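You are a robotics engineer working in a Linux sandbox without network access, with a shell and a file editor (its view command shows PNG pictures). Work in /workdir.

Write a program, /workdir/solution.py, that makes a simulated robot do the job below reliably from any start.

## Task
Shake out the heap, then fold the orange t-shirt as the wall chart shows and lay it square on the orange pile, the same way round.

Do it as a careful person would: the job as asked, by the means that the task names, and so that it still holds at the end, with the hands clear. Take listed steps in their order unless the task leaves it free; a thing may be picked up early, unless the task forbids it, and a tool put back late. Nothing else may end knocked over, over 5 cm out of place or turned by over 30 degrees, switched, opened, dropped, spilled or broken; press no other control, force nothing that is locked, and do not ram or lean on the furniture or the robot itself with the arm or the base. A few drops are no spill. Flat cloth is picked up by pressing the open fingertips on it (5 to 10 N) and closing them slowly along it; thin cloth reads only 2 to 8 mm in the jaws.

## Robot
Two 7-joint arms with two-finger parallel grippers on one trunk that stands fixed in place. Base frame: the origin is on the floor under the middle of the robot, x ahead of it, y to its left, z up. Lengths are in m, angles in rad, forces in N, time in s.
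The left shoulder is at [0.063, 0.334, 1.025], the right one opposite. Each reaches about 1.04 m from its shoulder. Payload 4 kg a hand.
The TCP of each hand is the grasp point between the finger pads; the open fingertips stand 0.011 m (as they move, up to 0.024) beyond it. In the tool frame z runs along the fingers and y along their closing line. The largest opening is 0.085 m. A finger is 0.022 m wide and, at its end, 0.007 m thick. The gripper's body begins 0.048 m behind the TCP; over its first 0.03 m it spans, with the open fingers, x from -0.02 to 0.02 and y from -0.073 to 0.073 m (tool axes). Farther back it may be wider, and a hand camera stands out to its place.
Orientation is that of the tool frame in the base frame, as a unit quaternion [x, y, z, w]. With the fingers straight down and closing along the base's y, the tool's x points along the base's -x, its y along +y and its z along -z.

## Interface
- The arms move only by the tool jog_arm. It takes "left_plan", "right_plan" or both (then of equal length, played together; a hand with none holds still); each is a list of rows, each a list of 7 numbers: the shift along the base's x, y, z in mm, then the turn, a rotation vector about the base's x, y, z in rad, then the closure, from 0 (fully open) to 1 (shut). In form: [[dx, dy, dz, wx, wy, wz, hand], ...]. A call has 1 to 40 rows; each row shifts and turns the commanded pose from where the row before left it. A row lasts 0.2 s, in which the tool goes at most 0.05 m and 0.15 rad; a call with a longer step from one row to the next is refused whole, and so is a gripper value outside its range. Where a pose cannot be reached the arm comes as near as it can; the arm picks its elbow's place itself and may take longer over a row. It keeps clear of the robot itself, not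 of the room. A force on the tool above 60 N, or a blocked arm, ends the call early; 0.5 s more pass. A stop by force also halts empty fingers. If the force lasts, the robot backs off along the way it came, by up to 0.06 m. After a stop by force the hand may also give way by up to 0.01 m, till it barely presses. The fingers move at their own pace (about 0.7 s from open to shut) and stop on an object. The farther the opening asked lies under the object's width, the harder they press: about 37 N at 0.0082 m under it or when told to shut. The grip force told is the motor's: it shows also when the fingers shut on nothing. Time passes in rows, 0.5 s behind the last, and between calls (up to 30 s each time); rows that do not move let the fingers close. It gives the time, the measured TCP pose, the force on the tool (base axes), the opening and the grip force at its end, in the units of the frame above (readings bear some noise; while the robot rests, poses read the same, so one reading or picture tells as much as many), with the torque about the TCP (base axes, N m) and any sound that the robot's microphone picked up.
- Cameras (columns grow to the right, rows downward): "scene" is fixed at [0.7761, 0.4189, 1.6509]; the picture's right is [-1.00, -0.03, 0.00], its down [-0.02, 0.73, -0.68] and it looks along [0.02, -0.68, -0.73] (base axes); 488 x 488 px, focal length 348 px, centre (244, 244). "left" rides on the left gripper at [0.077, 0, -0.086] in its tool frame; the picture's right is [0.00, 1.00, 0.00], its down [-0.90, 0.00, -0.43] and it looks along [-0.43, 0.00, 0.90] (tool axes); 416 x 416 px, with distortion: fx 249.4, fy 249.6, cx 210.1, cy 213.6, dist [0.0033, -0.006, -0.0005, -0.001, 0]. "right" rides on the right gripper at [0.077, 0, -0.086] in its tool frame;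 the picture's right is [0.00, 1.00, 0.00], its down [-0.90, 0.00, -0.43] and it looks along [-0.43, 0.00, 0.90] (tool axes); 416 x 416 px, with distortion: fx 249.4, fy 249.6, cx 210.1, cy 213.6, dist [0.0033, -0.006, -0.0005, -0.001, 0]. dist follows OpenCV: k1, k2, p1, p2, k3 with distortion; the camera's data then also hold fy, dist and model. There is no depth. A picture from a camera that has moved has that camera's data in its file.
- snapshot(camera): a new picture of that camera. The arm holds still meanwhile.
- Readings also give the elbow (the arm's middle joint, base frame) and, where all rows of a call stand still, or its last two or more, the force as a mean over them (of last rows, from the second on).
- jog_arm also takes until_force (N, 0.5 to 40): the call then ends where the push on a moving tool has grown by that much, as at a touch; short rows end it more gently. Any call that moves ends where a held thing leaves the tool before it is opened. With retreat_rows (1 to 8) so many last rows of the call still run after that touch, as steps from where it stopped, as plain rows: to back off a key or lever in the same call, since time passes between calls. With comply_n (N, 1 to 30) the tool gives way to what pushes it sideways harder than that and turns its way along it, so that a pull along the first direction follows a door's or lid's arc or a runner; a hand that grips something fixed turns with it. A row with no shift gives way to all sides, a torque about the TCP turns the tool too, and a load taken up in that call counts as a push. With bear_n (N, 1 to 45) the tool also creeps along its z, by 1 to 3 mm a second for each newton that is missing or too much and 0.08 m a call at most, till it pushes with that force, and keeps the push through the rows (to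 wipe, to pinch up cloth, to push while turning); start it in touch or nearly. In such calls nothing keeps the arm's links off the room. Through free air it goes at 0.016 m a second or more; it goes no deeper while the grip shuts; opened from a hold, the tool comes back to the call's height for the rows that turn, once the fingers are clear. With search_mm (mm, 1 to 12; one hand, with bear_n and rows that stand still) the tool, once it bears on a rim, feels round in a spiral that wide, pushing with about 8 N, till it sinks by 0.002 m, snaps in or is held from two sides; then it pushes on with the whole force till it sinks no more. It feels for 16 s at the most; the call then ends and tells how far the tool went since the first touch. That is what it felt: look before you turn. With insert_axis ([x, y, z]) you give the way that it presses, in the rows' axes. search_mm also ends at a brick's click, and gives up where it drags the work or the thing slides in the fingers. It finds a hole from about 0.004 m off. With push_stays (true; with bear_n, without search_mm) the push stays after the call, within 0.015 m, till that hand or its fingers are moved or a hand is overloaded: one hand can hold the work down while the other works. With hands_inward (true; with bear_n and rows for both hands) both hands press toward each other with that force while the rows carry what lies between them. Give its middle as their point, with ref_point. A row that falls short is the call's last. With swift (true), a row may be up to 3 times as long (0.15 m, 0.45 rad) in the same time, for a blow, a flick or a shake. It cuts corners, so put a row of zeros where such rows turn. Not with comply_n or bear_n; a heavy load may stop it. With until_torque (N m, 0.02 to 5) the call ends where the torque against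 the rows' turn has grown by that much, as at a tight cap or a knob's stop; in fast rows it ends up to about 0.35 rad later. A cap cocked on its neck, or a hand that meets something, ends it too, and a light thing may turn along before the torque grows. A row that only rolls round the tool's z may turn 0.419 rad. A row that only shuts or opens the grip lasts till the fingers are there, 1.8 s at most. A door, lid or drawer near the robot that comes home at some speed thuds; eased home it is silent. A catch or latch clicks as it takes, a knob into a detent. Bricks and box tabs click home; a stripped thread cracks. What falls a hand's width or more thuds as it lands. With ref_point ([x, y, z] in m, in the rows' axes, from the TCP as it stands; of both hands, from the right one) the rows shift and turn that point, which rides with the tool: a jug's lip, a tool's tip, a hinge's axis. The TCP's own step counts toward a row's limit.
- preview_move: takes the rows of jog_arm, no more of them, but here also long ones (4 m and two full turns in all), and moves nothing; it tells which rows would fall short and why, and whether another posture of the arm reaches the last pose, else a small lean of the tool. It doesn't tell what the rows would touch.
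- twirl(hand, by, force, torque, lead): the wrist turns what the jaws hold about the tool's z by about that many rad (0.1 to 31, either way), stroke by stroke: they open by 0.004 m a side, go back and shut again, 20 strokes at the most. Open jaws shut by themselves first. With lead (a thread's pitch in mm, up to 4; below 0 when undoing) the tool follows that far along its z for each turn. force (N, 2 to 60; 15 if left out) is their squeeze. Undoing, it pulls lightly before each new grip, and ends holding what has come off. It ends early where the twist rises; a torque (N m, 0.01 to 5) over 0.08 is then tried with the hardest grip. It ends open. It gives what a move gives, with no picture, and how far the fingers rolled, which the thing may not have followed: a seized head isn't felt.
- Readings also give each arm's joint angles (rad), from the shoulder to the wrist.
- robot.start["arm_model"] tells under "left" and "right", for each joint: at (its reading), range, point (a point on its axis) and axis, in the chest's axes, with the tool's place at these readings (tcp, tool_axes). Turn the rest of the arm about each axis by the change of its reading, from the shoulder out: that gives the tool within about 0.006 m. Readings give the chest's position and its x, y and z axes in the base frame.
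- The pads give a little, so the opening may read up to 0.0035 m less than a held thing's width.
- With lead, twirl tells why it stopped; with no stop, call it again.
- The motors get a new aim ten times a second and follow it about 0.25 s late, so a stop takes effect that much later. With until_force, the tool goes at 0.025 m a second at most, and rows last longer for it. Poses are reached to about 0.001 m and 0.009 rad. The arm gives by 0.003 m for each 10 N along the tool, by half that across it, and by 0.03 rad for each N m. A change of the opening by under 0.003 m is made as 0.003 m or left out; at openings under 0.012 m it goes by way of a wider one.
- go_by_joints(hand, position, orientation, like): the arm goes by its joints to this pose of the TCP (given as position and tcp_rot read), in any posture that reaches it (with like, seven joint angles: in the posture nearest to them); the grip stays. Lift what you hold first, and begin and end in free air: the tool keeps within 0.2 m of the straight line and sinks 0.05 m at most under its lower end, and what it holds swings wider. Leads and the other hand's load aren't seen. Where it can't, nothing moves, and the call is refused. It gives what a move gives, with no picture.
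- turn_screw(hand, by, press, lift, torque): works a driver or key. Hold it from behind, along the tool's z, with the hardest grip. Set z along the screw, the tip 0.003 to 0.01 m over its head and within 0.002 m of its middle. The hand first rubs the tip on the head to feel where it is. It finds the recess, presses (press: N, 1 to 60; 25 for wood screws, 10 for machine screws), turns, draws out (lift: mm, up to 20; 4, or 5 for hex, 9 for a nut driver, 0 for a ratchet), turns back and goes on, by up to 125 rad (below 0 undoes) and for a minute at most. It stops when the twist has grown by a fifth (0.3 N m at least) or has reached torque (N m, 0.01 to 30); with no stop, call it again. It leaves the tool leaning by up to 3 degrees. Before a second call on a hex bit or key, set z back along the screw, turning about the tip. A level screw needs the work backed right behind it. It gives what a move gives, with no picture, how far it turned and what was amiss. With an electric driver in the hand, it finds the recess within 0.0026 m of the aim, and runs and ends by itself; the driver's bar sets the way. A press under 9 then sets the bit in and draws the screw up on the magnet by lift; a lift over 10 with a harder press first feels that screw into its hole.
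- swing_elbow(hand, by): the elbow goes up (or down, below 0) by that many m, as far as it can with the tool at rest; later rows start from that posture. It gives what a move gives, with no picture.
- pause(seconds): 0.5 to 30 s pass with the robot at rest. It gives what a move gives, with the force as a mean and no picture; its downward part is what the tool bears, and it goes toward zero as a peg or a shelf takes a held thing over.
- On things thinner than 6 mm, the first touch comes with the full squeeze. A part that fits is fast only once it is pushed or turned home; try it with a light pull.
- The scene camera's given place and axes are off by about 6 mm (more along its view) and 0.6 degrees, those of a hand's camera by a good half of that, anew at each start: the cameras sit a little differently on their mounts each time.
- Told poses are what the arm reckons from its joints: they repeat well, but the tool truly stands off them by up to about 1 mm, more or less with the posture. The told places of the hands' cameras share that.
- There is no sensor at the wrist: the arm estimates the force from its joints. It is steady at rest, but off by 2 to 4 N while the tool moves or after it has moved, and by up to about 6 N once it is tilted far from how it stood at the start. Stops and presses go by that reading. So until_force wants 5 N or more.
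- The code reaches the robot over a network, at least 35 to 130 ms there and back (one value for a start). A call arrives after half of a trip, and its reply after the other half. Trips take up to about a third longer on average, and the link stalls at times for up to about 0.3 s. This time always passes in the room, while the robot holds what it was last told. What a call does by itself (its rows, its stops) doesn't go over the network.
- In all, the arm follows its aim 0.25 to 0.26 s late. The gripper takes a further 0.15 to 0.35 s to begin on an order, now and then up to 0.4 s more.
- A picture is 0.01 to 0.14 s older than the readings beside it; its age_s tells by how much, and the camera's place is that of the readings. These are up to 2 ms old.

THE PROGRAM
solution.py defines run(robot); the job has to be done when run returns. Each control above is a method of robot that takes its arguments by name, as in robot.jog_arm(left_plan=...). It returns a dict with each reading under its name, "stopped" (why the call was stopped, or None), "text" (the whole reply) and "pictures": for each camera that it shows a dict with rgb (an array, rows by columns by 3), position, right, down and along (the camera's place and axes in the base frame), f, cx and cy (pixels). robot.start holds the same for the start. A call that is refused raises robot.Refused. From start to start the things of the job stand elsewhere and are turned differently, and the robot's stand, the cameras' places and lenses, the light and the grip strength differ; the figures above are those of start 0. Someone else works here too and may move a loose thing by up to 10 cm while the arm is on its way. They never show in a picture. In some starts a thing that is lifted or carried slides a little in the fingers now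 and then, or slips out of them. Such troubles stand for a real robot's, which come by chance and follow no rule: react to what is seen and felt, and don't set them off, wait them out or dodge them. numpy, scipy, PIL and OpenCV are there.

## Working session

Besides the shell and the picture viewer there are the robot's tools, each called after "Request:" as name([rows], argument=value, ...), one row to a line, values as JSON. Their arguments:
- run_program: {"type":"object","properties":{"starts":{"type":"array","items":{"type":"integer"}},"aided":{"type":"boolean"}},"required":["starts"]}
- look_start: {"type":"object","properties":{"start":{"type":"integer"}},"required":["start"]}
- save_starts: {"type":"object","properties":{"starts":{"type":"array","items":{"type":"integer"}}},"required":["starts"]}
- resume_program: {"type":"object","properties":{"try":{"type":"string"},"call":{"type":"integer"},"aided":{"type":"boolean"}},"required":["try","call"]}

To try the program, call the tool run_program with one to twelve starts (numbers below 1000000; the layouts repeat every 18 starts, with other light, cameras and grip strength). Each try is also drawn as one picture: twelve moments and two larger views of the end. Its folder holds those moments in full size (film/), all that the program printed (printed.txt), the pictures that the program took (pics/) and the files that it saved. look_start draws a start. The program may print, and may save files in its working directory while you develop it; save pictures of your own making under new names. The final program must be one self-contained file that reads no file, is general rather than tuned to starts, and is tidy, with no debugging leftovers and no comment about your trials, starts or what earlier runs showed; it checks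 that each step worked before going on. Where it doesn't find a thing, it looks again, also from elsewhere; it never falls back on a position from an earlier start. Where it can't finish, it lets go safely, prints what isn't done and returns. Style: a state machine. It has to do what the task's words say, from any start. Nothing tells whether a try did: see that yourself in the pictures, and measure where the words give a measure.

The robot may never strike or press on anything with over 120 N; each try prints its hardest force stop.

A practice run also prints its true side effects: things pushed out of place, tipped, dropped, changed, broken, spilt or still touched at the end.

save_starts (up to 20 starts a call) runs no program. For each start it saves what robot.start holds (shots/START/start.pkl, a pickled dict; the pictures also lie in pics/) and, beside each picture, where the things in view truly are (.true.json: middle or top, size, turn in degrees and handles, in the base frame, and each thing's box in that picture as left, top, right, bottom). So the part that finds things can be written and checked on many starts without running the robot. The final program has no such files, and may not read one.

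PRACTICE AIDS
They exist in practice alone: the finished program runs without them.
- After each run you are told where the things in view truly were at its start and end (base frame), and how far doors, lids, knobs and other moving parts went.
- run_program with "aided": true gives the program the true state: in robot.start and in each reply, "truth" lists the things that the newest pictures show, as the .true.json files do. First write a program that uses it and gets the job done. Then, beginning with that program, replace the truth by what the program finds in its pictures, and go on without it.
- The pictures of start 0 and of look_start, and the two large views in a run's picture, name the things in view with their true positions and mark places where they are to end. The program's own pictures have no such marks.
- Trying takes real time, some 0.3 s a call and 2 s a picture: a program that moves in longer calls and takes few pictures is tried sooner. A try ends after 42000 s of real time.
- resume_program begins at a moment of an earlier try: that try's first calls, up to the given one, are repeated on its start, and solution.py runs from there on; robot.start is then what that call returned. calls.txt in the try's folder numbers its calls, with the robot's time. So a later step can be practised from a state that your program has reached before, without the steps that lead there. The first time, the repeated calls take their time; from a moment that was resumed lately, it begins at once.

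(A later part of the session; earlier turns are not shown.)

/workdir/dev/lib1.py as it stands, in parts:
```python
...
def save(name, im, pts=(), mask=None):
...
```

Request:
run_program(starts=[30,31,32,33,34,35,36,37,38,39,40,41], aided=true)

```text
start 30: the program ran to its end; ended at 653 s after 225 calls; force stops 0; side effects: none; picture: runs/021_start30/film.png
truly, at the start (base frame, m): orange t-shirt middle [0.524, -0.341, 0.772], its own corners (two of the hem, then the upper outer ends) [[0.445, -0.345, 0.741], [0.517, -0.336, 0.741], [0.574, -0.439, 0.741], [0.469, -0.264, 0.741]], the middle of its top edge [0.608, -0.363, 0.745], 21% lying open; folded orange t-shirt middle [0.666, -0.019, 0.771], turned -73.0 degrees; folded orange t-shirt middle [0.675, -0.007, 0.75], turned -76.0 degrees
truly, at the end (base frame, m): orange t-shirt middle [0.531, -0.433, 0.745], its own corners (two of the hem, then the upper outer ends) [[0.557, -0.462, 0.742], [0.437, -0.683, 0.752], [0.734, -0.541, 0.754], [0.452, -0.19, 0.751]], the middle of its top edge [0.65, -0.306, 0.742], 70% lying open; folded orange t-shirt middle [0.666, -0.019, 0.771], turned -73.0 degrees
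open_up: the left hand does not hold the shirt
putting the shirt down: stopped in row 8 (left hand): the arm was blocked (arm near the other arm); the commanded pose is now the measured one
spread: the left hand does not hold the shirt
dev stop before open_up

start 31: the program ran to its end; ended at 330 s after 114 calls; force stops 0; side effects: none; picture: runs/021_start31/film.png
truly, at the start (base frame, m): orange t-shirt middle [0.521, -0.337, 0.775], its own corners (two of the hem, then the upper outer ends) [[0.528, -0.293, 0.741], [0.548, -0.343, 0.742], [0.531, -0.453, 0.741], [0.463, -0.297, 0.741]], the middle of its top edge [0.52, -0.367, 0.796], 18% lying open; folded orange t-shirt middle [0.66, -0.031, 0.771], turned -115.0 degrees; folded orange t-shirt middle [0.669, -0.026, 0.75], turned -117.0 degrees
truly, at the end (base frame, m): orange t-shirt middle [0.66, -0.017, 0.792], its own corners (two of the hem, then the upper outer ends) [[0.78, 0.031, 0.742], [0.731, -0.13, 0.793], [0.664, -0.047, 0.787], [0.732, 0.001, 0.79]], the middle of its top edge [0.753, -0.06, 0.788], 30% lying open; folded orange t-shirt middle [0.66, -0.031, 0.771], turned -115.0 degrees; folded orange t-shirt middle [0.669, -0.026, 0.75], turned -117.0 degrees
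Not done: the shirt does not lie square on the pile.

start 32: the program ran to its end; ended at 541 s after 190 calls; force stops 0; side effects: none; picture: runs/021_start32/film.png
truly, at the start (base frame, m): orange t-shirt middle [0.521, -0.363, 0.775], its own corners (two of the hem, then the upper outer ends) [[0.514, -0.407, 0.741], [0.494, -0.357, 0.742], [0.512, -0.247, 0.741], [0.579, -0.402, 0.741]], the middle of its top edge [0.522, -0.333, 0.797], 18% lying open; pumpkin lid middle [0.687, -0.865, 0.777], turned -90.0 degrees
truly, at the end (base frame, m): orange t-shirt middle [0.52, -0.351, 0.747], its own corners (two of the hem, then the upper outer ends) [[0.7, -0.196, 0.751], [0.7, -0.463, 0.743], [0.461, -0.581, 0.758], [0.462, -0.177, 0.746]], the middle of its top edge [0.522, -0.353, 0.746], 62% lying open; folded orange t-shirt middle [0.688, 0.003, 0.771], turned -108.0 degrees
dev stop before lay_sideways

start 33: the program ran to its end; ended at 597 s after 204 calls; force stops 0; side effects: none; picture: runs/021_start33/film.png
truly, at the start (base frame, m): orange t-shirt middle [0.518, -0.359, 0.772], its own corners (two of the hem, then the upper outer ends) [[0.597, -0.355, 0.741], [0.525, -0.364, 0.741], [0.469, -0.261, 0.741], [0.573, -0.436, 0.741]], the middle of its top edge [0.434, -0.337, 0.745], 20% lying open; folded orange t-shirt middle [0.642, -0.054, 0.771], turned -86.0 degrees; folded orange t-shirt middle [0.654, -0.047, 0.75], turned -88.0 degrees
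truly, at the end (base frame, m): orange t-shirt middle [0.489, -0.411, 0.748], its own corners (two of the hem, then the upper outer ends) [[0.482, -0.186, 0.745], [0.639, -0.382, 0.753], [0.485, -0.659, 0.75], [0.623, -0.316, 0.741]], the middle of its top edge [0.524, -0.545, 0.742], 48% lying open
spread: the left hand does not hold the shirt
dev stop before open_up

start 34: the program ran to its end; ended at 656 s after 225 calls; force stops 0; side effects: none; picture: runs/021_start34/film.png
truly, at the start (base frame, m): orange t-shirt middle [0.524, -0.341, 0.772], its own corners (two of the hem, then the upper outer ends) [[0.445, -0.345, 0.741], [0.517, -0.336, 0.741], [0.574, -0.439, 0.741], [0.469, -0.264, 0.741]], the middle of its top edge [0.608, -0.363, 0.745], 21% lying open; folded orange t-shirt middle [0.623, -0.04, 0.771], turned -66.0 degrees; folded orange t-shirt middle [0.631, -0.033, 0.75], turned -69.0 degrees
truly, at the end (base frame, m): orange t-shirt middle [0.515, -0.461, 0.745], its own corners (two of the hem, then the upper outer ends) [[0.527, -0.476, 0.754], [0.437, -0.702, 0.758], [0.73, -0.567, 0.747], [0.408, -0.212, 0.744]], the middle of its top edge [0.63, -0.328, 0.742], 74% lying open; folded orange t-shirt middle [0.623, -0.04, 0.771], turned -66.0 degrees
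open_up: the left hand does not hold the shirt
putting the shirt down: stopped in row 7 (left hand): the arm was blocked (arm near the other arm); the commanded pose is now the measured one
spread: the left hand does not hold the shirt
dev stop before open_up

start 35: the program ran to its end; ended at 503 s after 173 calls; force stops 0; side effects: none; picture: runs/021_start35/film.png
truly, at the start (base frame, m): orange t-shirt middle [0.521, -0.337, 0.775], its own corners (two of the hem, then the upper outer ends) [[0.528, -0.293, 0.741], [0.548, -0.343, 0.742], [0.531, -0.453, 0.741], [0.463, -0.297, 0.741]], the middle of its top edge [0.52, -0.367, 0.796], 18% lying open; folded orange t-shirt middle [0.614, -0.041, 0.771], turned -102.0 degrees; folded orange t-shirt middle [0.623, -0.042, 0.75], turned -105.0 degrees
truly, at the end (base frame, m): orange t-shirt middle [0.467, -0.385, 0.75], its own corners (two of the hem, then the upper outer ends) [[0.455, -0.616, 0.754], [0.606, -0.48, 0.746], [0.474, -0.182, 0.741], [0.597, -0.379, 0.745]], the middle of its top edge [0.385, -0.238, 0.751], 41% lying open; folded orange t-shirt middle [0.614, -0.041, 0.771], turned -102.0 degrees
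dev stop before open_up

start 36: the program ran to its end; ended at 551 s after 183 calls; force stops 0; side effects: none; picture: runs/021_start36/film.png
truly, at the start (base frame, m): orange t-shirt middle [0.524, -0.341, 0.772], its own corners (two of the hem, then the upper outer ends) [[0.445, -0.345, 0.741], [0.517, -0.336, 0.741], [0.573, -0.439, 0.741], [0.469, -0.264, 0.741]], the middle of its top edge [0.608, -0.363, 0.745], 21% lying open; folded orange t-shirt middle [0.617, 0.025, 0.771], turned -84.0 degrees; folded orange t-shirt middle [0.629, 0.033, 0.75], turned -87.0 degrees
truly, at the end (base frame, m): orange t-shirt middle [0.576, -0.429, 0.755], its own corners (two of the hem, then the upper outer ends) [[0.583, -0.424, 0.762], [0.551, -0.65, 0.753], [0.589, -0.371, 0.751], [0.519, -0.265, 0.749]], the middle of its top edge [0.723, -0.378, 0.742], 45% lying open; pumpkin lid middle [0.686, -0.865, 0.777], turned -90.0 degrees; plywood bat middle [0.758, -0.865, 0.776], turned -90.0 degrees; hopper parts board middle [0.776, -0.865, 0.75], turned -90.0 degrees; hopper tube middle [0.828, -0.865, 0.81], turned -90.0 degrees; towel middle [0.889, -0.714, 0.761], its own corners [[0.884, -0.67, 0.741], [0.812, -0.628, 0.775], [0.766, -0.707, 0.741], [0.956, -0.819, 0.741]], 27% lying open; folded orange t-shirt middle [0.617, 0.025, 0.771], turned -84.0 degrees; folded orange t-shirt middle [0.629, 0.033, 0.75], turned -87.0 degrees
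open_up: the left hand does not hold the shirt
spread: the left hand does not hold the shirt
dev stop before open_up

start 37: the program ran to its end; ended at 596 s after 190 calls; force stops 0; side effects: none; picture: runs/021_start37/film.png
truly, at the start (base frame, m): orange t-shirt middle [0.521, -0.337, 0.775], its own corners (two of the hem, then the upper outer ends) [[0.528, -0.293, 0.741], [0.548, -0.343, 0.742], [0.531, -0.452, 0.741], [0.463, -0.297, 0.741]], the middle of its top edge [0.521, -0.366, 0.796], 18% lying open; folded orange t-shirt middle [0.701, 0.025, 0.771], turned -87.0 degrees; folded orange t-shirt middle [0.712, 0.031, 0.75], turned -89.0 degrees
truly, at the end (base frame, m): orange t-shirt middle [0.558, -0.427, 0.754], its own corners (two of the hem, then the upper outer ends) [[0.678, -0.259, 0.742], [0.613, -0.434, 0.742], [0.538, -0.683, 0.748], [0.595, -0.262, 0.741]], the middle of its top edge [0.525, -0.493, 0.742], 38% lying open; plywood bat middle [0.759, -0.865, 0.776], turned -90.0 degrees; hopper parts board middle [0.777, -0.865, 0.75], turned -90.0 degrees; hopper tube middle [0.829, -0.865, 0.81], turned -90.0 degrees; folded orange t-shirt middle [0.701, 0.025, 0.771], turned -87.0 degrees; folded orange t-shirt middle [0.712, 0.031, 0.75], turned -89.0 degrees
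spread: the left hand does not hold the shirt
dev stop before open_up

start 38: the program ran to its end; ended at 611 s after 201 calls; force stops 0; side effects: none; picture: runs/021_start38/film.png
truly, at the start (base frame, m): orange t-shirt middle [0.524, -0.341, 0.772], its own corners (two of the hem, then the upper outer ends) [[0.445, -0.345, 0.741], [0.517, -0.336, 0.741], [0.574, -0.439, 0.741], [0.469, -0.264, 0.741]], the middle of its top edge [0.608, -0.363, 0.745], 21% lying open; folded orange t-shirt middle [0.581, -0.001, 0.771], turned -86.0 degrees; folded orange t-shirt middle [0.593, 0.005, 0.75], turned -89.0 degrees; pumpkin lid middle [0.687, -0.865, 0.777], turned -90.0 degrees
truly, at the end (base frame, m): orange t-shirt middle [0.583, -0.416, 0.751], its own corners (two of the hem, then the upper outer ends) [[0.442, -0.232, 0.742], [0.724, -0.227, 0.742], [0.755, -0.54, 0.743], [0.43, -0.408, 0.75]], the middle of its top edge [0.563, -0.521, 0.742], 65% lying open; folded orange t-shirt middle [0.581, -0.001, 0.771], turned -86.0 degrees; folded orange t-shirt middle [0.593, 0.005, 0.75], turned -89.0 degrees
open_up: the left hand does not hold the shirt
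putting the shirt down: stopped in row 7 (left hand): the arm was blocked (arm near the other arm); the commanded pose is now the measured one
dev stop before spread

start 39: the program ran to its end; ended at 634 s after 213 calls; force stops 0; side effects: none; picture: runs/021_start39/film.png
truly, at the start (base frame, m): orange t-shirt middle [0.521, -0.337, 0.775], its own corners (two of the hem, then the upper outer ends) [[0.528, -0.293, 0.741], [0.548, -0.343, 0.742], [0.531, -0.452, 0.741], [0.463, -0.297, 0.741]], the middle of its top edge [0.521, -0.366, 0.796], 18% lying open; folded orange t-shirt middle [0.607, -0.037, 0.771], turned -89.0 degrees; folded orange t-shirt middle [0.617, -0.033, 0.75], turned -92.0 degrees
truly, at the end (base frame, m): orange t-shirt middle [0.609, -0.418, 0.748], its own corners (two of the hem, then the upper outer ends) [[0.721, -0.34, 0.812], [0.768, -0.506, 0.748], [0.505, -0.574, 0.756], [0.463, -0.378, 0.749]], the middle of its top edge [0.417, -0.407, 0.742], 64% lying open; folded orange t-shirt middle [0.607, -0.037, 0.771], turned -89.0 degrees; folded orange t-shirt middle [0.617, -0.033, 0.75], turned -92.0 degrees
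spread: the left hand does not hold the shirt
dev stop before shake_out

start 40: the program ran to its end; ended at 599 s after 203 calls; force stops 0; side effects: none; picture: runs/021_start40/film.png
truly, at the start (base frame, m): orange t-shirt middle [0.518, -0.359, 0.772], its own corners (two of the hem, then the upper outer ends) [[0.597, -0.355, 0.741], [0.525, -0.364, 0.741], [0.469, -0.261, 0.741], [0.573, -0.436, 0.741]], the middle of its top edge [0.434, -0.337, 0.745], 20% lying open; folded orange t-shirt middle [0.695, -0.03, 0.771], turned -64.0 degrees; pumpkin lid middle [0.686, -0.865, 0.777], turned -90.0 degrees; folded orange t-shirt middle [0.702, -0.025, 0.75], turned -66.0 degrees; plywood bat middle [0.758, -0.865, 0.776], turned -90.0 degrees
truly, at the end (base frame, m): orange t-shirt middle [0.594, -0.408, 0.749], its own corners (two of the hem, then the upper outer ends) [[0.449, -0.235, 0.742], [0.724, -0.228, 0.746], [0.755, -0.553, 0.744], [0.41, -0.398, 0.751]], the middle of its top edge [0.576, -0.534, 0.742], 67% lying open
spread: the left hand does not hold the shirt
dev stop before spread

start 41: the program ran to its end; ended at 429 s after 143 calls; force stops 0; side effects: none; picture: runs/021_start41/film.png
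truly, at the start (base frame, m): orange t-shirt middle [0.521, -0.363, 0.775], its own corners (two of the hem, then the upper outer ends) [[0.514, -0.407, 0.741], [0.494, -0.357, 0.742], [0.512, -0.247, 0.741], [0.579, -0.403, 0.741]], the middle of its top edge [0.522, -0.334, 0.797], 18% lying open; folded orange t-shirt middle [0.659, -0.035, 0.771], turned -66.0 degrees
truly, at the end (base frame, m): orange t-shirt middle [0.649, -0.035, 0.79], its own corners (two of the hem, then the upper outer ends) [[0.756, 0.089, 0.755], [0.827, -0.061, 0.749], [0.622, -0.073, 0.793], [0.656, -0.07, 0.8]], the middle of its top edge [0.705, -0.01, 0.787], 35% lying open; folded orange t-shirt middle [0.659, -0.035, 0.771], turned -66.0 degrees; folded orange t-shirt middle [0.667, -0.028, 0.75], turned -69.0 degrees
Not done: the shirt does not lie square on the pile.
```

```bash
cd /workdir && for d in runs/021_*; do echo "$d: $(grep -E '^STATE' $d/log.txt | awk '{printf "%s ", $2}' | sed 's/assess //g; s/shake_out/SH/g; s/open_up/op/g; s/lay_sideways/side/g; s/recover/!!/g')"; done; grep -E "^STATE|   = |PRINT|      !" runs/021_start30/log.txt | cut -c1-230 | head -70
```

```text
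runs/021_start30: survey SH op side spread fold_left slide_over op SH op op op !! SH op op side spread !! SH op 
runs/021_start31: survey SH op spread fold_left slide_over slide_over fold_right fold_hem turn_over inspect 
runs/021_start32: survey SH op op side spread fold_left slide_over op op SH op op op 
runs/021_start33: survey SH op op side spread fold_left slide_over op SH op op op side spread !! SH op 
runs/021_start34: survey SH op side spread fold_left slide_over op SH op op op !! SH op op side spread !! SH op 
runs/021_start35: survey SH op op op side op SH op op SH op 
runs/021_start36: survey SH op op SH op op op !! SH op op side spread !! SH 
runs/021_start37: survey SH op side spread !! SH op op side spread side op op side SH 
runs/021_start38: survey SH op side spread spread fold_left slide_over op SH op op op !! SH op op side 
runs/021_start39: survey SH op side spread !! SH op SH op op side op op side spread fold_left slide_over 
runs/021_start40: survey SH op op SH op side op op side spread !! SH op op side 
runs/021_start41: survey SH op op side spread fold_left slide_over slide_over fold_right fold_hem turn_over inspect 
STATE survey at #0 [0/0]
   = survey -> shake_out job.hem=None pile=F(0.769 0.015 17deg) up=False
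STATE shake_out at #12 [19/26]
   = shake_out -> open_up shirt=Cloth(0.029 p3) middle=[0.529,-0.343] place=[0.462,-0.26] job.hem=None pile=F(0.769 0.015 17deg) up=False
STATE open_up at #22 [415/56]
      ! stopped in row 2 (right hand): the force on the tool changed by as much as was asked; the commanded pose now lies on the row's line, as far along as the tool got
   = open_up -> assess shirt=Cloth(0.048 p0) more=0.110 pair=Pair(0.394 0.06) job.hem=None pile=F(0.769 0.015 17deg) up=False
STATE assess at #36 [864/98]
   = assess -> lay_sideways width=0.309 quality=0.998 shirt=Cloth(0.093 p0) job.hem=F(0.719 -0.434 -8deg) pile=F(0.769 0.015 17deg) up=False
STATE lay_sideways at #40 [871/106]
      ! left hand out of reach, approached as far as the arm can: row 8 (row 8: the arm would meet the other arm; short by 0.026 m and 0.0 rad)
   = lay_sideways -> assess pair=Pair(0.245 -0.17) job.hem=F(0.719 -0.434 -8deg) pile=F(0.769 0.015 17deg) up=False
STATE assess at #47 [1160/137]
   = assess -> spread width=0.306 quality=0.995 shirt=Cloth(0.100 p29) job.hem=F(0.594 -0.220 90deg) pile=F(0.769 0.015 17deg) up=True
STATE spread at #51 [1169/149]
   = spread -> assess pair=Pair(0.244 -1.56) y=-0.388 job.hem=F(0.594 -0.220 90deg) pile=F(0.769 0.015 17deg) up=False
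STATE assess at #58 [1442/177]
   = assess -> fold_left width=0.308 quality=0.997 slack=True sleeves=True shirt=Cloth(0.124 p0) job.hem=F(0.781 -0.396 0deg) pile=F(0.769 0.015 17deg) up=False
STATE fold_left at #62 [1451/190]
   = fold_left -> slide_over shirt=Cloth(0.125 p0) hem=F(0.781 -0.396 0deg) _=0.308 quality=0.999 corner=[0.765,-0.256] depth=0.295 reach=0.220 sleeve=[0.486,-0.198] place=[0.486,-0.198] more=0.004 roll=0.700 radius=0.106 job.hem=
STATE slide_over at #71 [1640/215]
   = see_left_fold -> None shirt=Cloth(0.092 p0) hem=F(0.798 -0.405 -1deg) crookedness=0.019 widths=[0.224,0.234,0.262] good=False
   = slide_over -> assess job.hem=F(0.781 -0.396 0deg) pile=F(0.769 0.015 17deg) up=False
STATE assess at #75 [1652/224]
   = assess -> open_up width=0.227 quality=0.725 shirt=Cloth(0.091 p0) job.hem=F(0.799 -0.430 -2deg) pile=F(0.769 0.015 17deg) up=False
STATE open_up at #78 [1655/227]
   = open_up -> shake_out shirt=Cloth(0.091 p0) apex=[0.789,-0.347] job.hem=F(0.799 -0.430 -2deg) pile=F(0.769 0.015 17deg) up=False
STATE shake_out at #80 [1656/228]
   = shake_out -> open_up shirt=Cloth(0.091 p0) middle=[0.607,-0.431] place=[0.457,-0.313] job.hem=F(0.799 -0.430 -2deg) pile=F(0.769 0.015 17deg) up=False
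STATE open_up at #89 [1924/256]
      ! stopped in row 2 (left hand): the force on the tool changed by as much as was asked; the commanded pose now lies on the row's line, as far along as the tool got
   = open_up -> assess shirt=Cloth(0.052 p13) more=0.110 pair=Pair(0.386 -0.22) job.hem=F(0.799 -0.430 -2deg) pile=F(0.769 0.015 17deg) up=False
STATE assess at #103 [2259/294]
   = assess -> open_up width=0.290 quality=0.847 shirt=Cloth(0.072 p5) job.hem=F(0.581 -0.541 -58deg) pile=F(0.769 0.015 17deg) up=False
STATE open_up at #107 [2265/303]
      ! stopped in row 2 (right hand): the force on the tool changed by as much as was asked; the commanded pose now lies on the row's line, as far along as the tool got
   = open_up -> assess shirt=Cloth(0.072 p5) more=0.110 apex=[0.677,-0.43] pair=Pair(0.398 0.74) job.hem=F(0.581 -0.541 -58deg) pile=F(0.769 0.015 17deg) up=False
STATE assess at #120 [2560/339]
   = assess -> open_up width=0.317 quality=0.840 shirt=Cloth(0.091 p35) job.hem=F(0.701 -0.453 -34deg) pile=F(0.769 0.015 17deg) up=False
STATE open_up at #124 [2566/348]
      ! REFUSED go_by_joints it found no way there; nothing moved
      ! left hand out of reach, approached as far as the arm can: row 16 (row 16: the arm would meet the other arm; short by 0.006 m and 0.017 rad)
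      ! left hand out of reach, approached as far as the arm can: row 1 (row 1: the arm would meet the other arm; short by 0.032 m and 0.052 rad)
   = open_up -> None shirt=Cloth(0.092 p35) apex=[0.753,-0.303] job.hem=F(0.701 -0.453 -34deg) pile=F(0.769 0.015 17deg) up=False
PRINT open_up: the left hand does not hold the shirt
STATE recover at #130 [2577/364]
      ! right hand out of reach, approached as far as the arm can: row 8 (row 8: joint 4 at its end (1 is at the shoulder); short by 0.02 m and 0.0 rad)
      ! stopped in row 8 (left hand): the arm was blocked (arm near the other arm); the commanded pose is now the measured one
PRINT putting the shirt down: stopped in row 8 (left hand): the arm was blocked (arm near the other arm); the commanded pose is now the measured one
      ! right hand out of reach, approached as far as the arm can: row 6 (row 6: the arm would meet the other arm; short by 0.026 m and 0.0 rad)
   = recover -> shake_out lifted=True job.hem=F(0.701 -0.453 -34deg) pile=F(0.769 0.015 17deg) up=False
STATE shake_out at #132 [2580/368]
   = shake_out -> open_up shirt=Cloth(0.092 p35) middle=[0.57,-0.377] place=[0.456,-0.527] job.hem=F(0.701 -0.453 -34deg) pile=F(0.769 0.015 17deg) up=False
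STATE open_up at #143 [2825/405]
      ! stopped in row 2 (right hand): the force on the tool changed by as much as was asked; the commanded pose now lies on the row's line, as far along as the tool got
   = open_up -> assess shirt=Cloth(0.053 p19) more=0.087 pair=Pair(0.506 -0.37) job.hem=F(0.701 -0.453 -34deg) pile=F(0.769 0.015 17deg) up=False
STATE assess at #157 [3149/446]
   = assess -> open_up width=0.306 quality=0.795 shirt=Cloth(0.076 p26) job.hem=F(0.660 -0.442 -2deg) pile=F(0.769 0.015 17deg) up=False
STATE open_up at #161 [3156/455]
      ! stopped in row 2 (right hand): the force on the tool changed by as much as was asked; the commanded pose now lies on the row's line, as far along as the tool got
   = open_up -> assess shirt=Cloth(0.076 p26) more=0.105 apex=[0.65,-0.345] pair=Pair(0.409 -0.57) job.hem=F(0.660 -0.442 -2deg) pile=F(0.769 0.015 17deg) up=False
STATE assess at #174 [3472/492]
   = assess -> lay_sideways width=0.303 quality=0.990 shirt=Cloth(0.097 p0) job.hem=F(0.728 -0.348 4deg) pile=F(0.769 0.015 17deg) up=False
STATE lay_sideways at #178 [3479/501]
      ! left hand out of reach, approached as far as the arm can: row 8 (row 8: the arm would meet the other arm; short by 0.029 m and 0.0 rad)
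   = lay_sideways -> assess pair=Pair(0.243 0.03) job.hem=F(0.728 -0.348 4deg) pile=F(0.769 0.015 17deg) up=False
STATE assess at #185 [3720/533]
   = assess -> spread width=0.285 quality=0.974 shirt=Cloth(0.098 p0) job.hem=F(0.584 -0.215 91deg) pile=F(0.769 0.015 17deg) up=False
STATE spread at #189 [3727/544]
      ! REFUSED go_by_joints it found no way there; nothing moved
```

```bash
cd /workdir && cat > views.py <<'EOF'
import sys,glob,numpy as np,cv2
from PIL import Image
# views.py out scale cols files... : crops of the debug maps
out,sc,cols=sys.argv[1],float(sys.argv[2]),int(sys.argv[3]); ims=[]
for f in sys.argv[4:]:
    im=np.array(Image.open(f).convert('RGB'))
    im=im[60:335,20:340] if 'inspect' in f or 'PILE' in f else im[60:335,170:490]
    c=cv2.resize(im,None,fx=sc,fy=sc,interpolation=cv2.INTER_CUBIC if sc>1 else cv2.INTER_AREA)
    p=f.split('/'); lab=p[1].split('start')[-1]+':'+p[-1][1:-4]
    cv2.putText(c,lab,(3,12),0,0.42,(0,0,0),3); cv2.putText(c,lab,(3,12),0,0.42,(255,255,255),1); ims.append(c)
while len(ims)%cols: ims.append(np.zeros_like(ims[0]))
Image.fromarray(np.vstack([np.hstack(ims[i:i+cols]) for i in range(0,len(ims),cols)])).save(out)
EOF
python3 views.py m.png 0.7 7 $(ls runs/021_start30/v*assess.png runs/021_start32/v*assess.png runs/021_start35/v*assess.png runs/021_start37/v*assess.png)
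```

```text
(no output)
```

View /workdir/m.png

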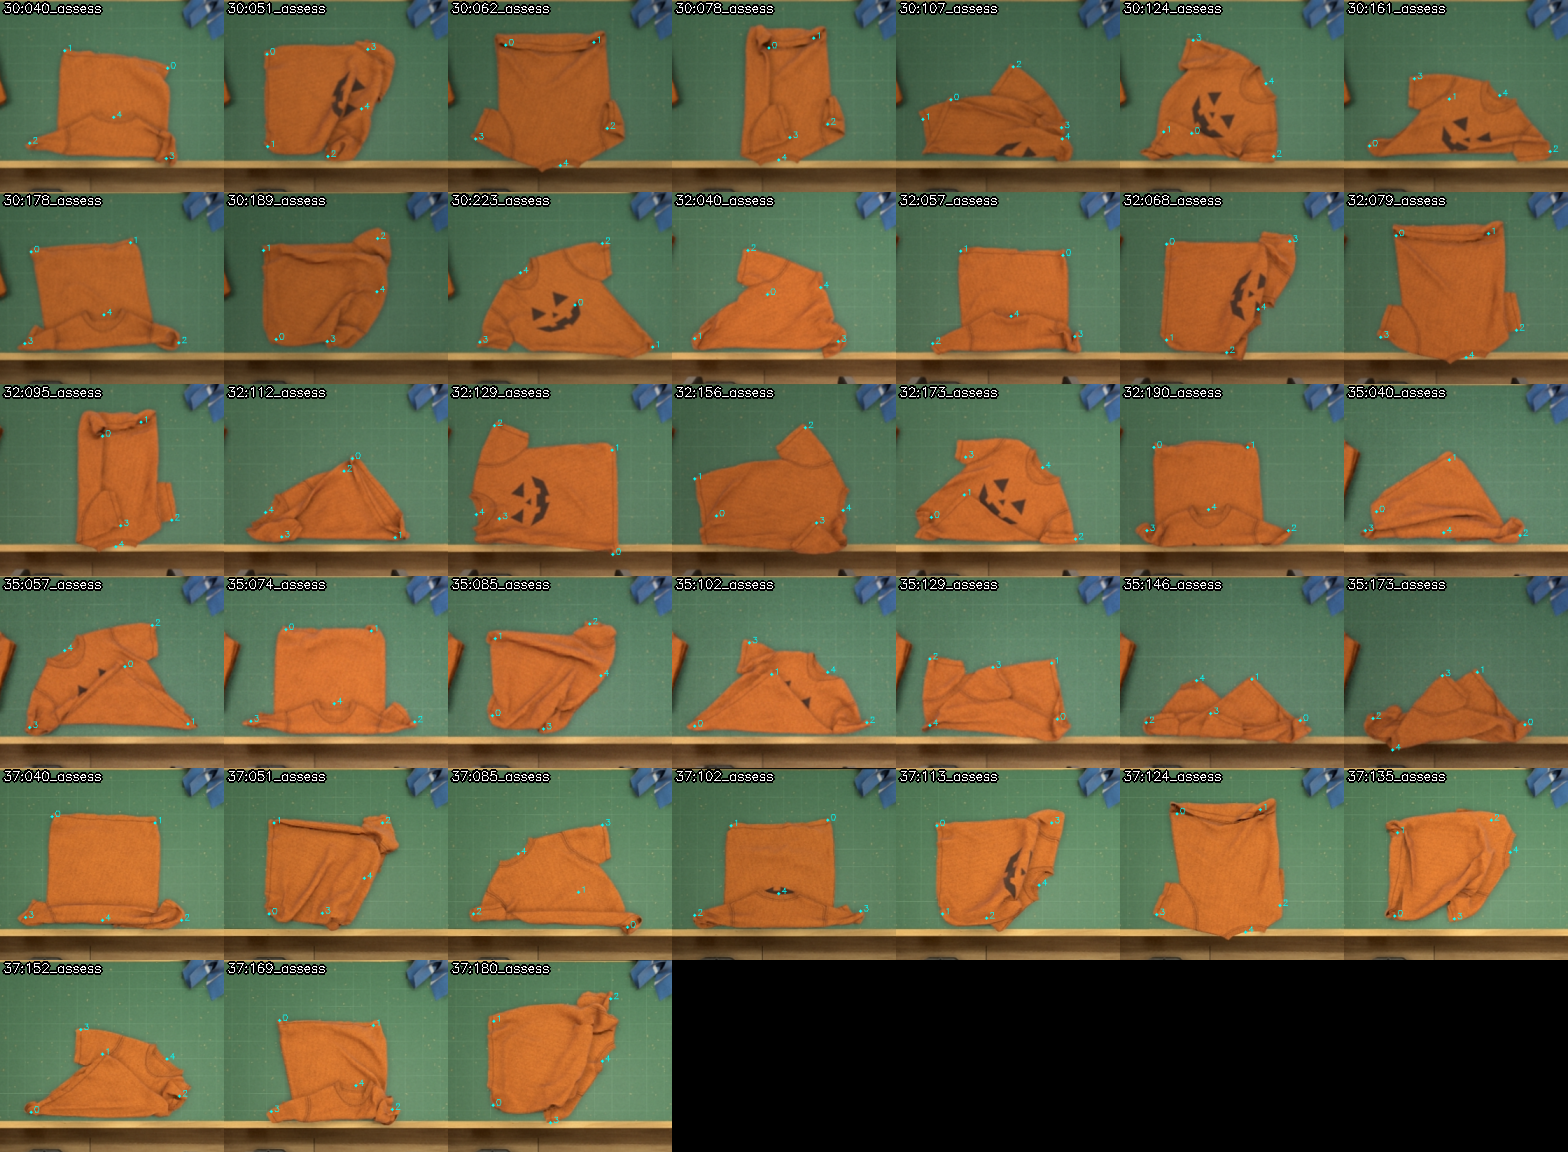

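```bash
cd /workdir && python3 views.py m.png 0.8 6 $(for s in 31 41; do ls runs/021_start$s/v*.png | tail -10 | grep -v "$(ls runs/021_start$s/v*turn_over.png | head -1)"; done) $(ls runs/021_start38/v*assess.png | sed -n 3,5p) $(ls runs/021_start39/v*assess.png | tail -3); for s in 31 41; do awk '/STATE fold_left/{f=1} f' runs/021_start$s/log.txt | grep -E "   = |      !|pinch|carry|snap.*(left)|^mount" | grep -v come_down | sed -E 's/ job.hem.*//; s/ q\[[^]]*\]//g' | cut -c1-260; done
```

```text
  #58 [1210/166] pinch<fold_left | l [0.764, -0.259, 0.767] F[-4, -2, 5] w3.9 | r [0.475, -0.215, 0.767] F[-1, 2, 7] w3.5
  #59 [1260/169] carry<fold_left | l [0.757, -0.318, 0.769] F[-4, -1, 6] w3.9 | r [0.472, -0.379, 0.772] F[0, 1, 2] w3.5
   = fold_left -> slide_over shirt=Cloth(0.125 p0) hem=F(0.787 -0.384 -1deg) _=0.305 quality=0.997 corner=[0.772,-0.263] depth=0.315 reach=0.184 sleeve=[0.474,-0.218] place=[0.474,-0.218] more=0.004 roll=0.700 radius=0.070
   = see_left_fold -> F(0.792 -0.395 -2deg) shirt=Cloth(0.095 p0) hem=F(0.792 -0.395 -2deg) crookedness=0.002 widths=[0.225,0.233,0.235] good=True
   = slide_over -> slide_over clear=-0.227 goal=F(0.782 -0.319 -5deg) hem=F(0.792 -0.395 -2deg)
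   = see_left_fold -> F(0.782 -0.318 -4deg) shirt=Cloth(0.099 p0) hem=F(0.782 -0.318 -4deg) crookedness=0.007 widths=[0.252,0.24,0.241] good=True
   = slide_over -> fold_right clear=-0.227 goal=F(0.782 -0.319 -5deg) hem=F(0.782 -0.318 -4deg)
  #77 [1460/219] pinch<fold_right | l [0.448, -0.503, 0.766] F[-2, 0, 7] w3.9 | r [0.751, -0.444, 0.766] F[-1, -2, 6] w3.1
  #78 [1531/223] carry<fold_right | l [0.454, -0.288, 0.775] F[-1, -2, 1] w3.9 | r [0.754, -0.364, 0.771] F[-1, 1, 1] w3.1
  #79 snap left {'own_corners':[[0.77,-0.218,0.758],[0.768,-0.38,0.755],[0.46,-0.305,0.753],[0.42,-0.256,0.753]],'neck':[0.393,-0.287,0.717],'lies_open':0.5,'top_z':0.779}
   = fold_right -> fold_hem shirt=Cloth(0.099 p0) hem=F(0.782 -0.318 -4deg) corner=[0.75,-0.441] depth=0.315 reach=0.230 sleeve=[0.45,-0.512] place=[0.75,-0.441] more=-0.008 height=0.016 roll=-0.700 travel=0.060
  #88 [1665/254] pinch<fold_hem | l [0.763, -0.233, 0.767] F[-4, -2, 8] w3.5 | r [0.755, -0.394, 0.769] F[-1, 3, 7] w4.7
  #89 [1767/259] carry<fold_hem | l [0.426, -0.192, 0.791] F[-3, -4, 1] w3.5 | r [0.409, -0.376, 0.793] F[0, 3, 0] w4.7
  #90 snap left {'own_corners':[[0.429,-0.196,0.781],[0.431,-0.36,0.797],[0.454,-0.316,0.755],[0.429,-0.259,0.751]],'neck':[0.388,-0.287,0.725],'lies_open':0.25,'top_z':0.797}
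   = fold_hem -> turn_over shirt=Cloth(0.068 p0) hem=F(0.777 -0.326 -5deg) crookedness=0.007 sides=[[0.106,-0.089],[0.09,-0.088],[0.09,-0.088],[0.091,-0.088],[0.092,-0.086],[0.091,-0.084],[0.092,-0.083],[0.094,-0.083]] widths=[0.195,0.178,0.178,0.179,0.178,0.1
  #103 [1913/294] pinch<turn_over | l [0.531, -0.246, 0.774] F[1, -1, 6] w8.2 | r [0.521, -0.353, 0.77] F[0, 1, 10] w7.4
  #104 [1967/296] carry<turn_over | l [0.523, -0.236, 1.066] F[-1, -4, 0] w7.4 | r [0.518, -0.356, 1.071] F[0, 5, 0] w7.4
  #105 [2037/300] carry<turn_over | l [0.797, -0.032, 0.969] F[-4, -4, -1] w7.4 | r [0.752, -0.134, 0.972] F[3, 4, -1] w7.0
  #106 [2101/302] carry<turn_over | l [0.604, 0.06, 0.817] F[-4, -5, 0] w7.4 | r [0.56, -0.044, 0.821] F[1, 4, 1] w7.0
      ! right hand out of reach, approached as far as the arm can: row 7 (row 7: the arm would meet the robot's body; short by 0.022 m and 0.0 rad)
   = turn_over -> inspect shirt=Cloth(0.031 p0) fold=F(0.562 -0.304 -4deg) width=0.188 quality=1.000 turned_up=0.217 pile=F(0.760 -0.076 -26deg)
   = inspect -> None top=Cloth(0.039 p23) frame=F(0.765 -0.068 -26deg) length=0.214 width=0.209 corners=[[-0.006,-0.0],[0.006,0.022],[0.005,-0.004],[0.017,0.019]]
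mount [-1.3  1.8 -0.9 -1.4 -2.7 -0.1] true pile [([0.66, -0.031, 0.771], -115.0), ([0.669, -0.026, 0.75], -117.0)]
  #86 [2224/259] pinch<fold_left | l [0.754, -0.255, 0.769] F[-1, -1, 6] w4.7 | r [0.48, -0.206, 0.765] F[0, 3, 11] w5.2
  #87 [2284/262] carry<fold_left | l [0.75, -0.345, 0.771] F[-2, -2, 8] w4.7 | r [0.485, -0.44, 0.771] F[-1, 2, 0] w3.1
   = fold_left -> slide_over shirt=Cloth(0.125 p0) hem=F(0.780 -0.395 2deg) _=0.306 quality=0.998 corner=[0.761,-0.259] depth=0.295 reach=0.218 sleeve=[0.478,-0.21] place=[0.478,-0.21] more=0.004 roll=0.700 radius=0.104
   = see_left_fold -> F(0.793 -0.402 1deg) shirt=Cloth(0.091 p0) hem=F(0.793 -0.402 1deg) crookedness=0.006 widths=[0.228,0.234,0.258] good=True
   = slide_over -> slide_over clear=-0.198 goal=F(0.782 -0.290 0deg) hem=F(0.793 -0.402 1deg)
   = see_left_fold -> F(0.778 -0.291 -0deg) shirt=Cloth(0.093 p0) hem=F(0.778 -0.291 -0deg) crookedness=0.002 widths=[0.238,0.242,0.262] good=True
   = slide_over -> fold_right clear=-0.198 goal=F(0.782 -0.290 0deg) hem=F(0.778 -0.291 -0deg)
  #105 [2484/314] pinch<fold_right | l [0.479, -0.46, 0.769] F[1, 0, 6] w3.9 | r [0.757, -0.418, 0.768] F[0, -2, 8] w2.9
  #106 [2522/317] carry<fold_right | l [0.472, -0.326, 0.78] F[-2, 0, 1] w3.9 | r [0.753, -0.342, 0.77] F[-1, 2, 0] w2.1
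  #107 snap left {'own_corners':[[0.743,-0.274,0.75],[0.764,-0.374,0.756],[0.487,-0.321,0.76],[0.474,-0.333,0.745]],'neck':[0.401,-0.296,0.742],'lies_open':0.47,'top_z':0.779}
   = fold_right -> fold_hem shirt=Cloth(0.093 p0) hem=F(0.778 -0.291 -0deg) corner=[0.756,-0.414] depth=0.295 reach=0.190 sleeve=[0.482,-0.47] place=[0.756,-0.414] more=-0.008 height=0.016 roll=-0.700 travel=0.054
  #116 [2722/353] pinch<fold_hem | l [0.755, -0.218, 0.772] F[-2, -2, 7] w4.7 | r [0.759, -0.374, 0.769] F[-1, 2, 6] w6.5
  #117 [2801/358] carry<fold_hem | l [0.416, -0.202, 0.79] F[-1, -1, 1] w4.7 | r [0.413, -0.382, 0.792] F[0, 1, -1] w6.0
  #118 snap left {'own_corners':[[0.422,-0.255,0.766],[0.408,-0.386,0.782],[0.503,-0.318,0.759],[0.481,-0.334,0.749]],'neck':[0.408,-0.297,0.742],'lies_open':0.22,'top_z':0.807}
   = fold_hem -> turn_over shirt=Cloth(0.069 p0) hem=F(0.776 -0.296 -1deg) crookedness=0.002 sides=[[0.094,-0.096],[0.093,-0.097],[0.091,-0.095],[0.09,-0.094],[0.09,-0.093],[0.093,-0.093],[0.093,-0.092],[0.094,-0.084]] widths=[0.19,0.19,0.186,0.184,0.182,0.186
  #131 [2942/394] pinch<turn_over | l [0.513, -0.241, 0.772] F[0, 0, 7] w8.3 | r [0.512, -0.346, 0.776] F[2, -1, 10] w12.5
  #132 [3004/396] carry<turn_over | l [0.505, -0.231, 1.068] F[-1, -5, 0] w7.5 | r [0.5, -0.348, 1.07] F[-1, 3, 0] w11.7
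  #133 [3081/399] carry<turn_over | l [0.752, 0.071, 0.97] F[0, -4, -3] w7.5 | r [0.795, -0.033, 0.969] F[-2, 3, 0] w11.2
  #134 [3151/402] carry<turn_over | l [0.557, -0.016, 0.819] F[0, -4, 1] w7.5 | r [0.6, -0.12, 0.818] F[-1, 4, -1] w11.2
   = turn_over -> inspect shirt=Cloth(0.028 p33) fold=F(0.546 -0.295 -2deg) width=0.190 quality=1.000 turned_up=0.229 pile=F(0.759 0.012 24deg)
   = inspect -> None top=Cloth(0.044 p16) frame=F(0.767 0.013 22deg) length=0.232 width=0.213 corners=[[0.013,-0.012],[0.008,0.017],[0.003,-0.008],[-0.002,0.021]]
mount [-1.7  0.7 -4.9 -6.   6.5  6.1] true pile [([0.659, -0.035, 0.771], -66.0), ([0.667, -0.028, 0.75], -69.0)]
      ! REFUSED go_by_joints it found no way there; nothing moved
      ! right hand out of reach, approached as far as the arm can: row 18 (row 18: the arm is stretched; short by 0.017 m and 0.07 rad)
```

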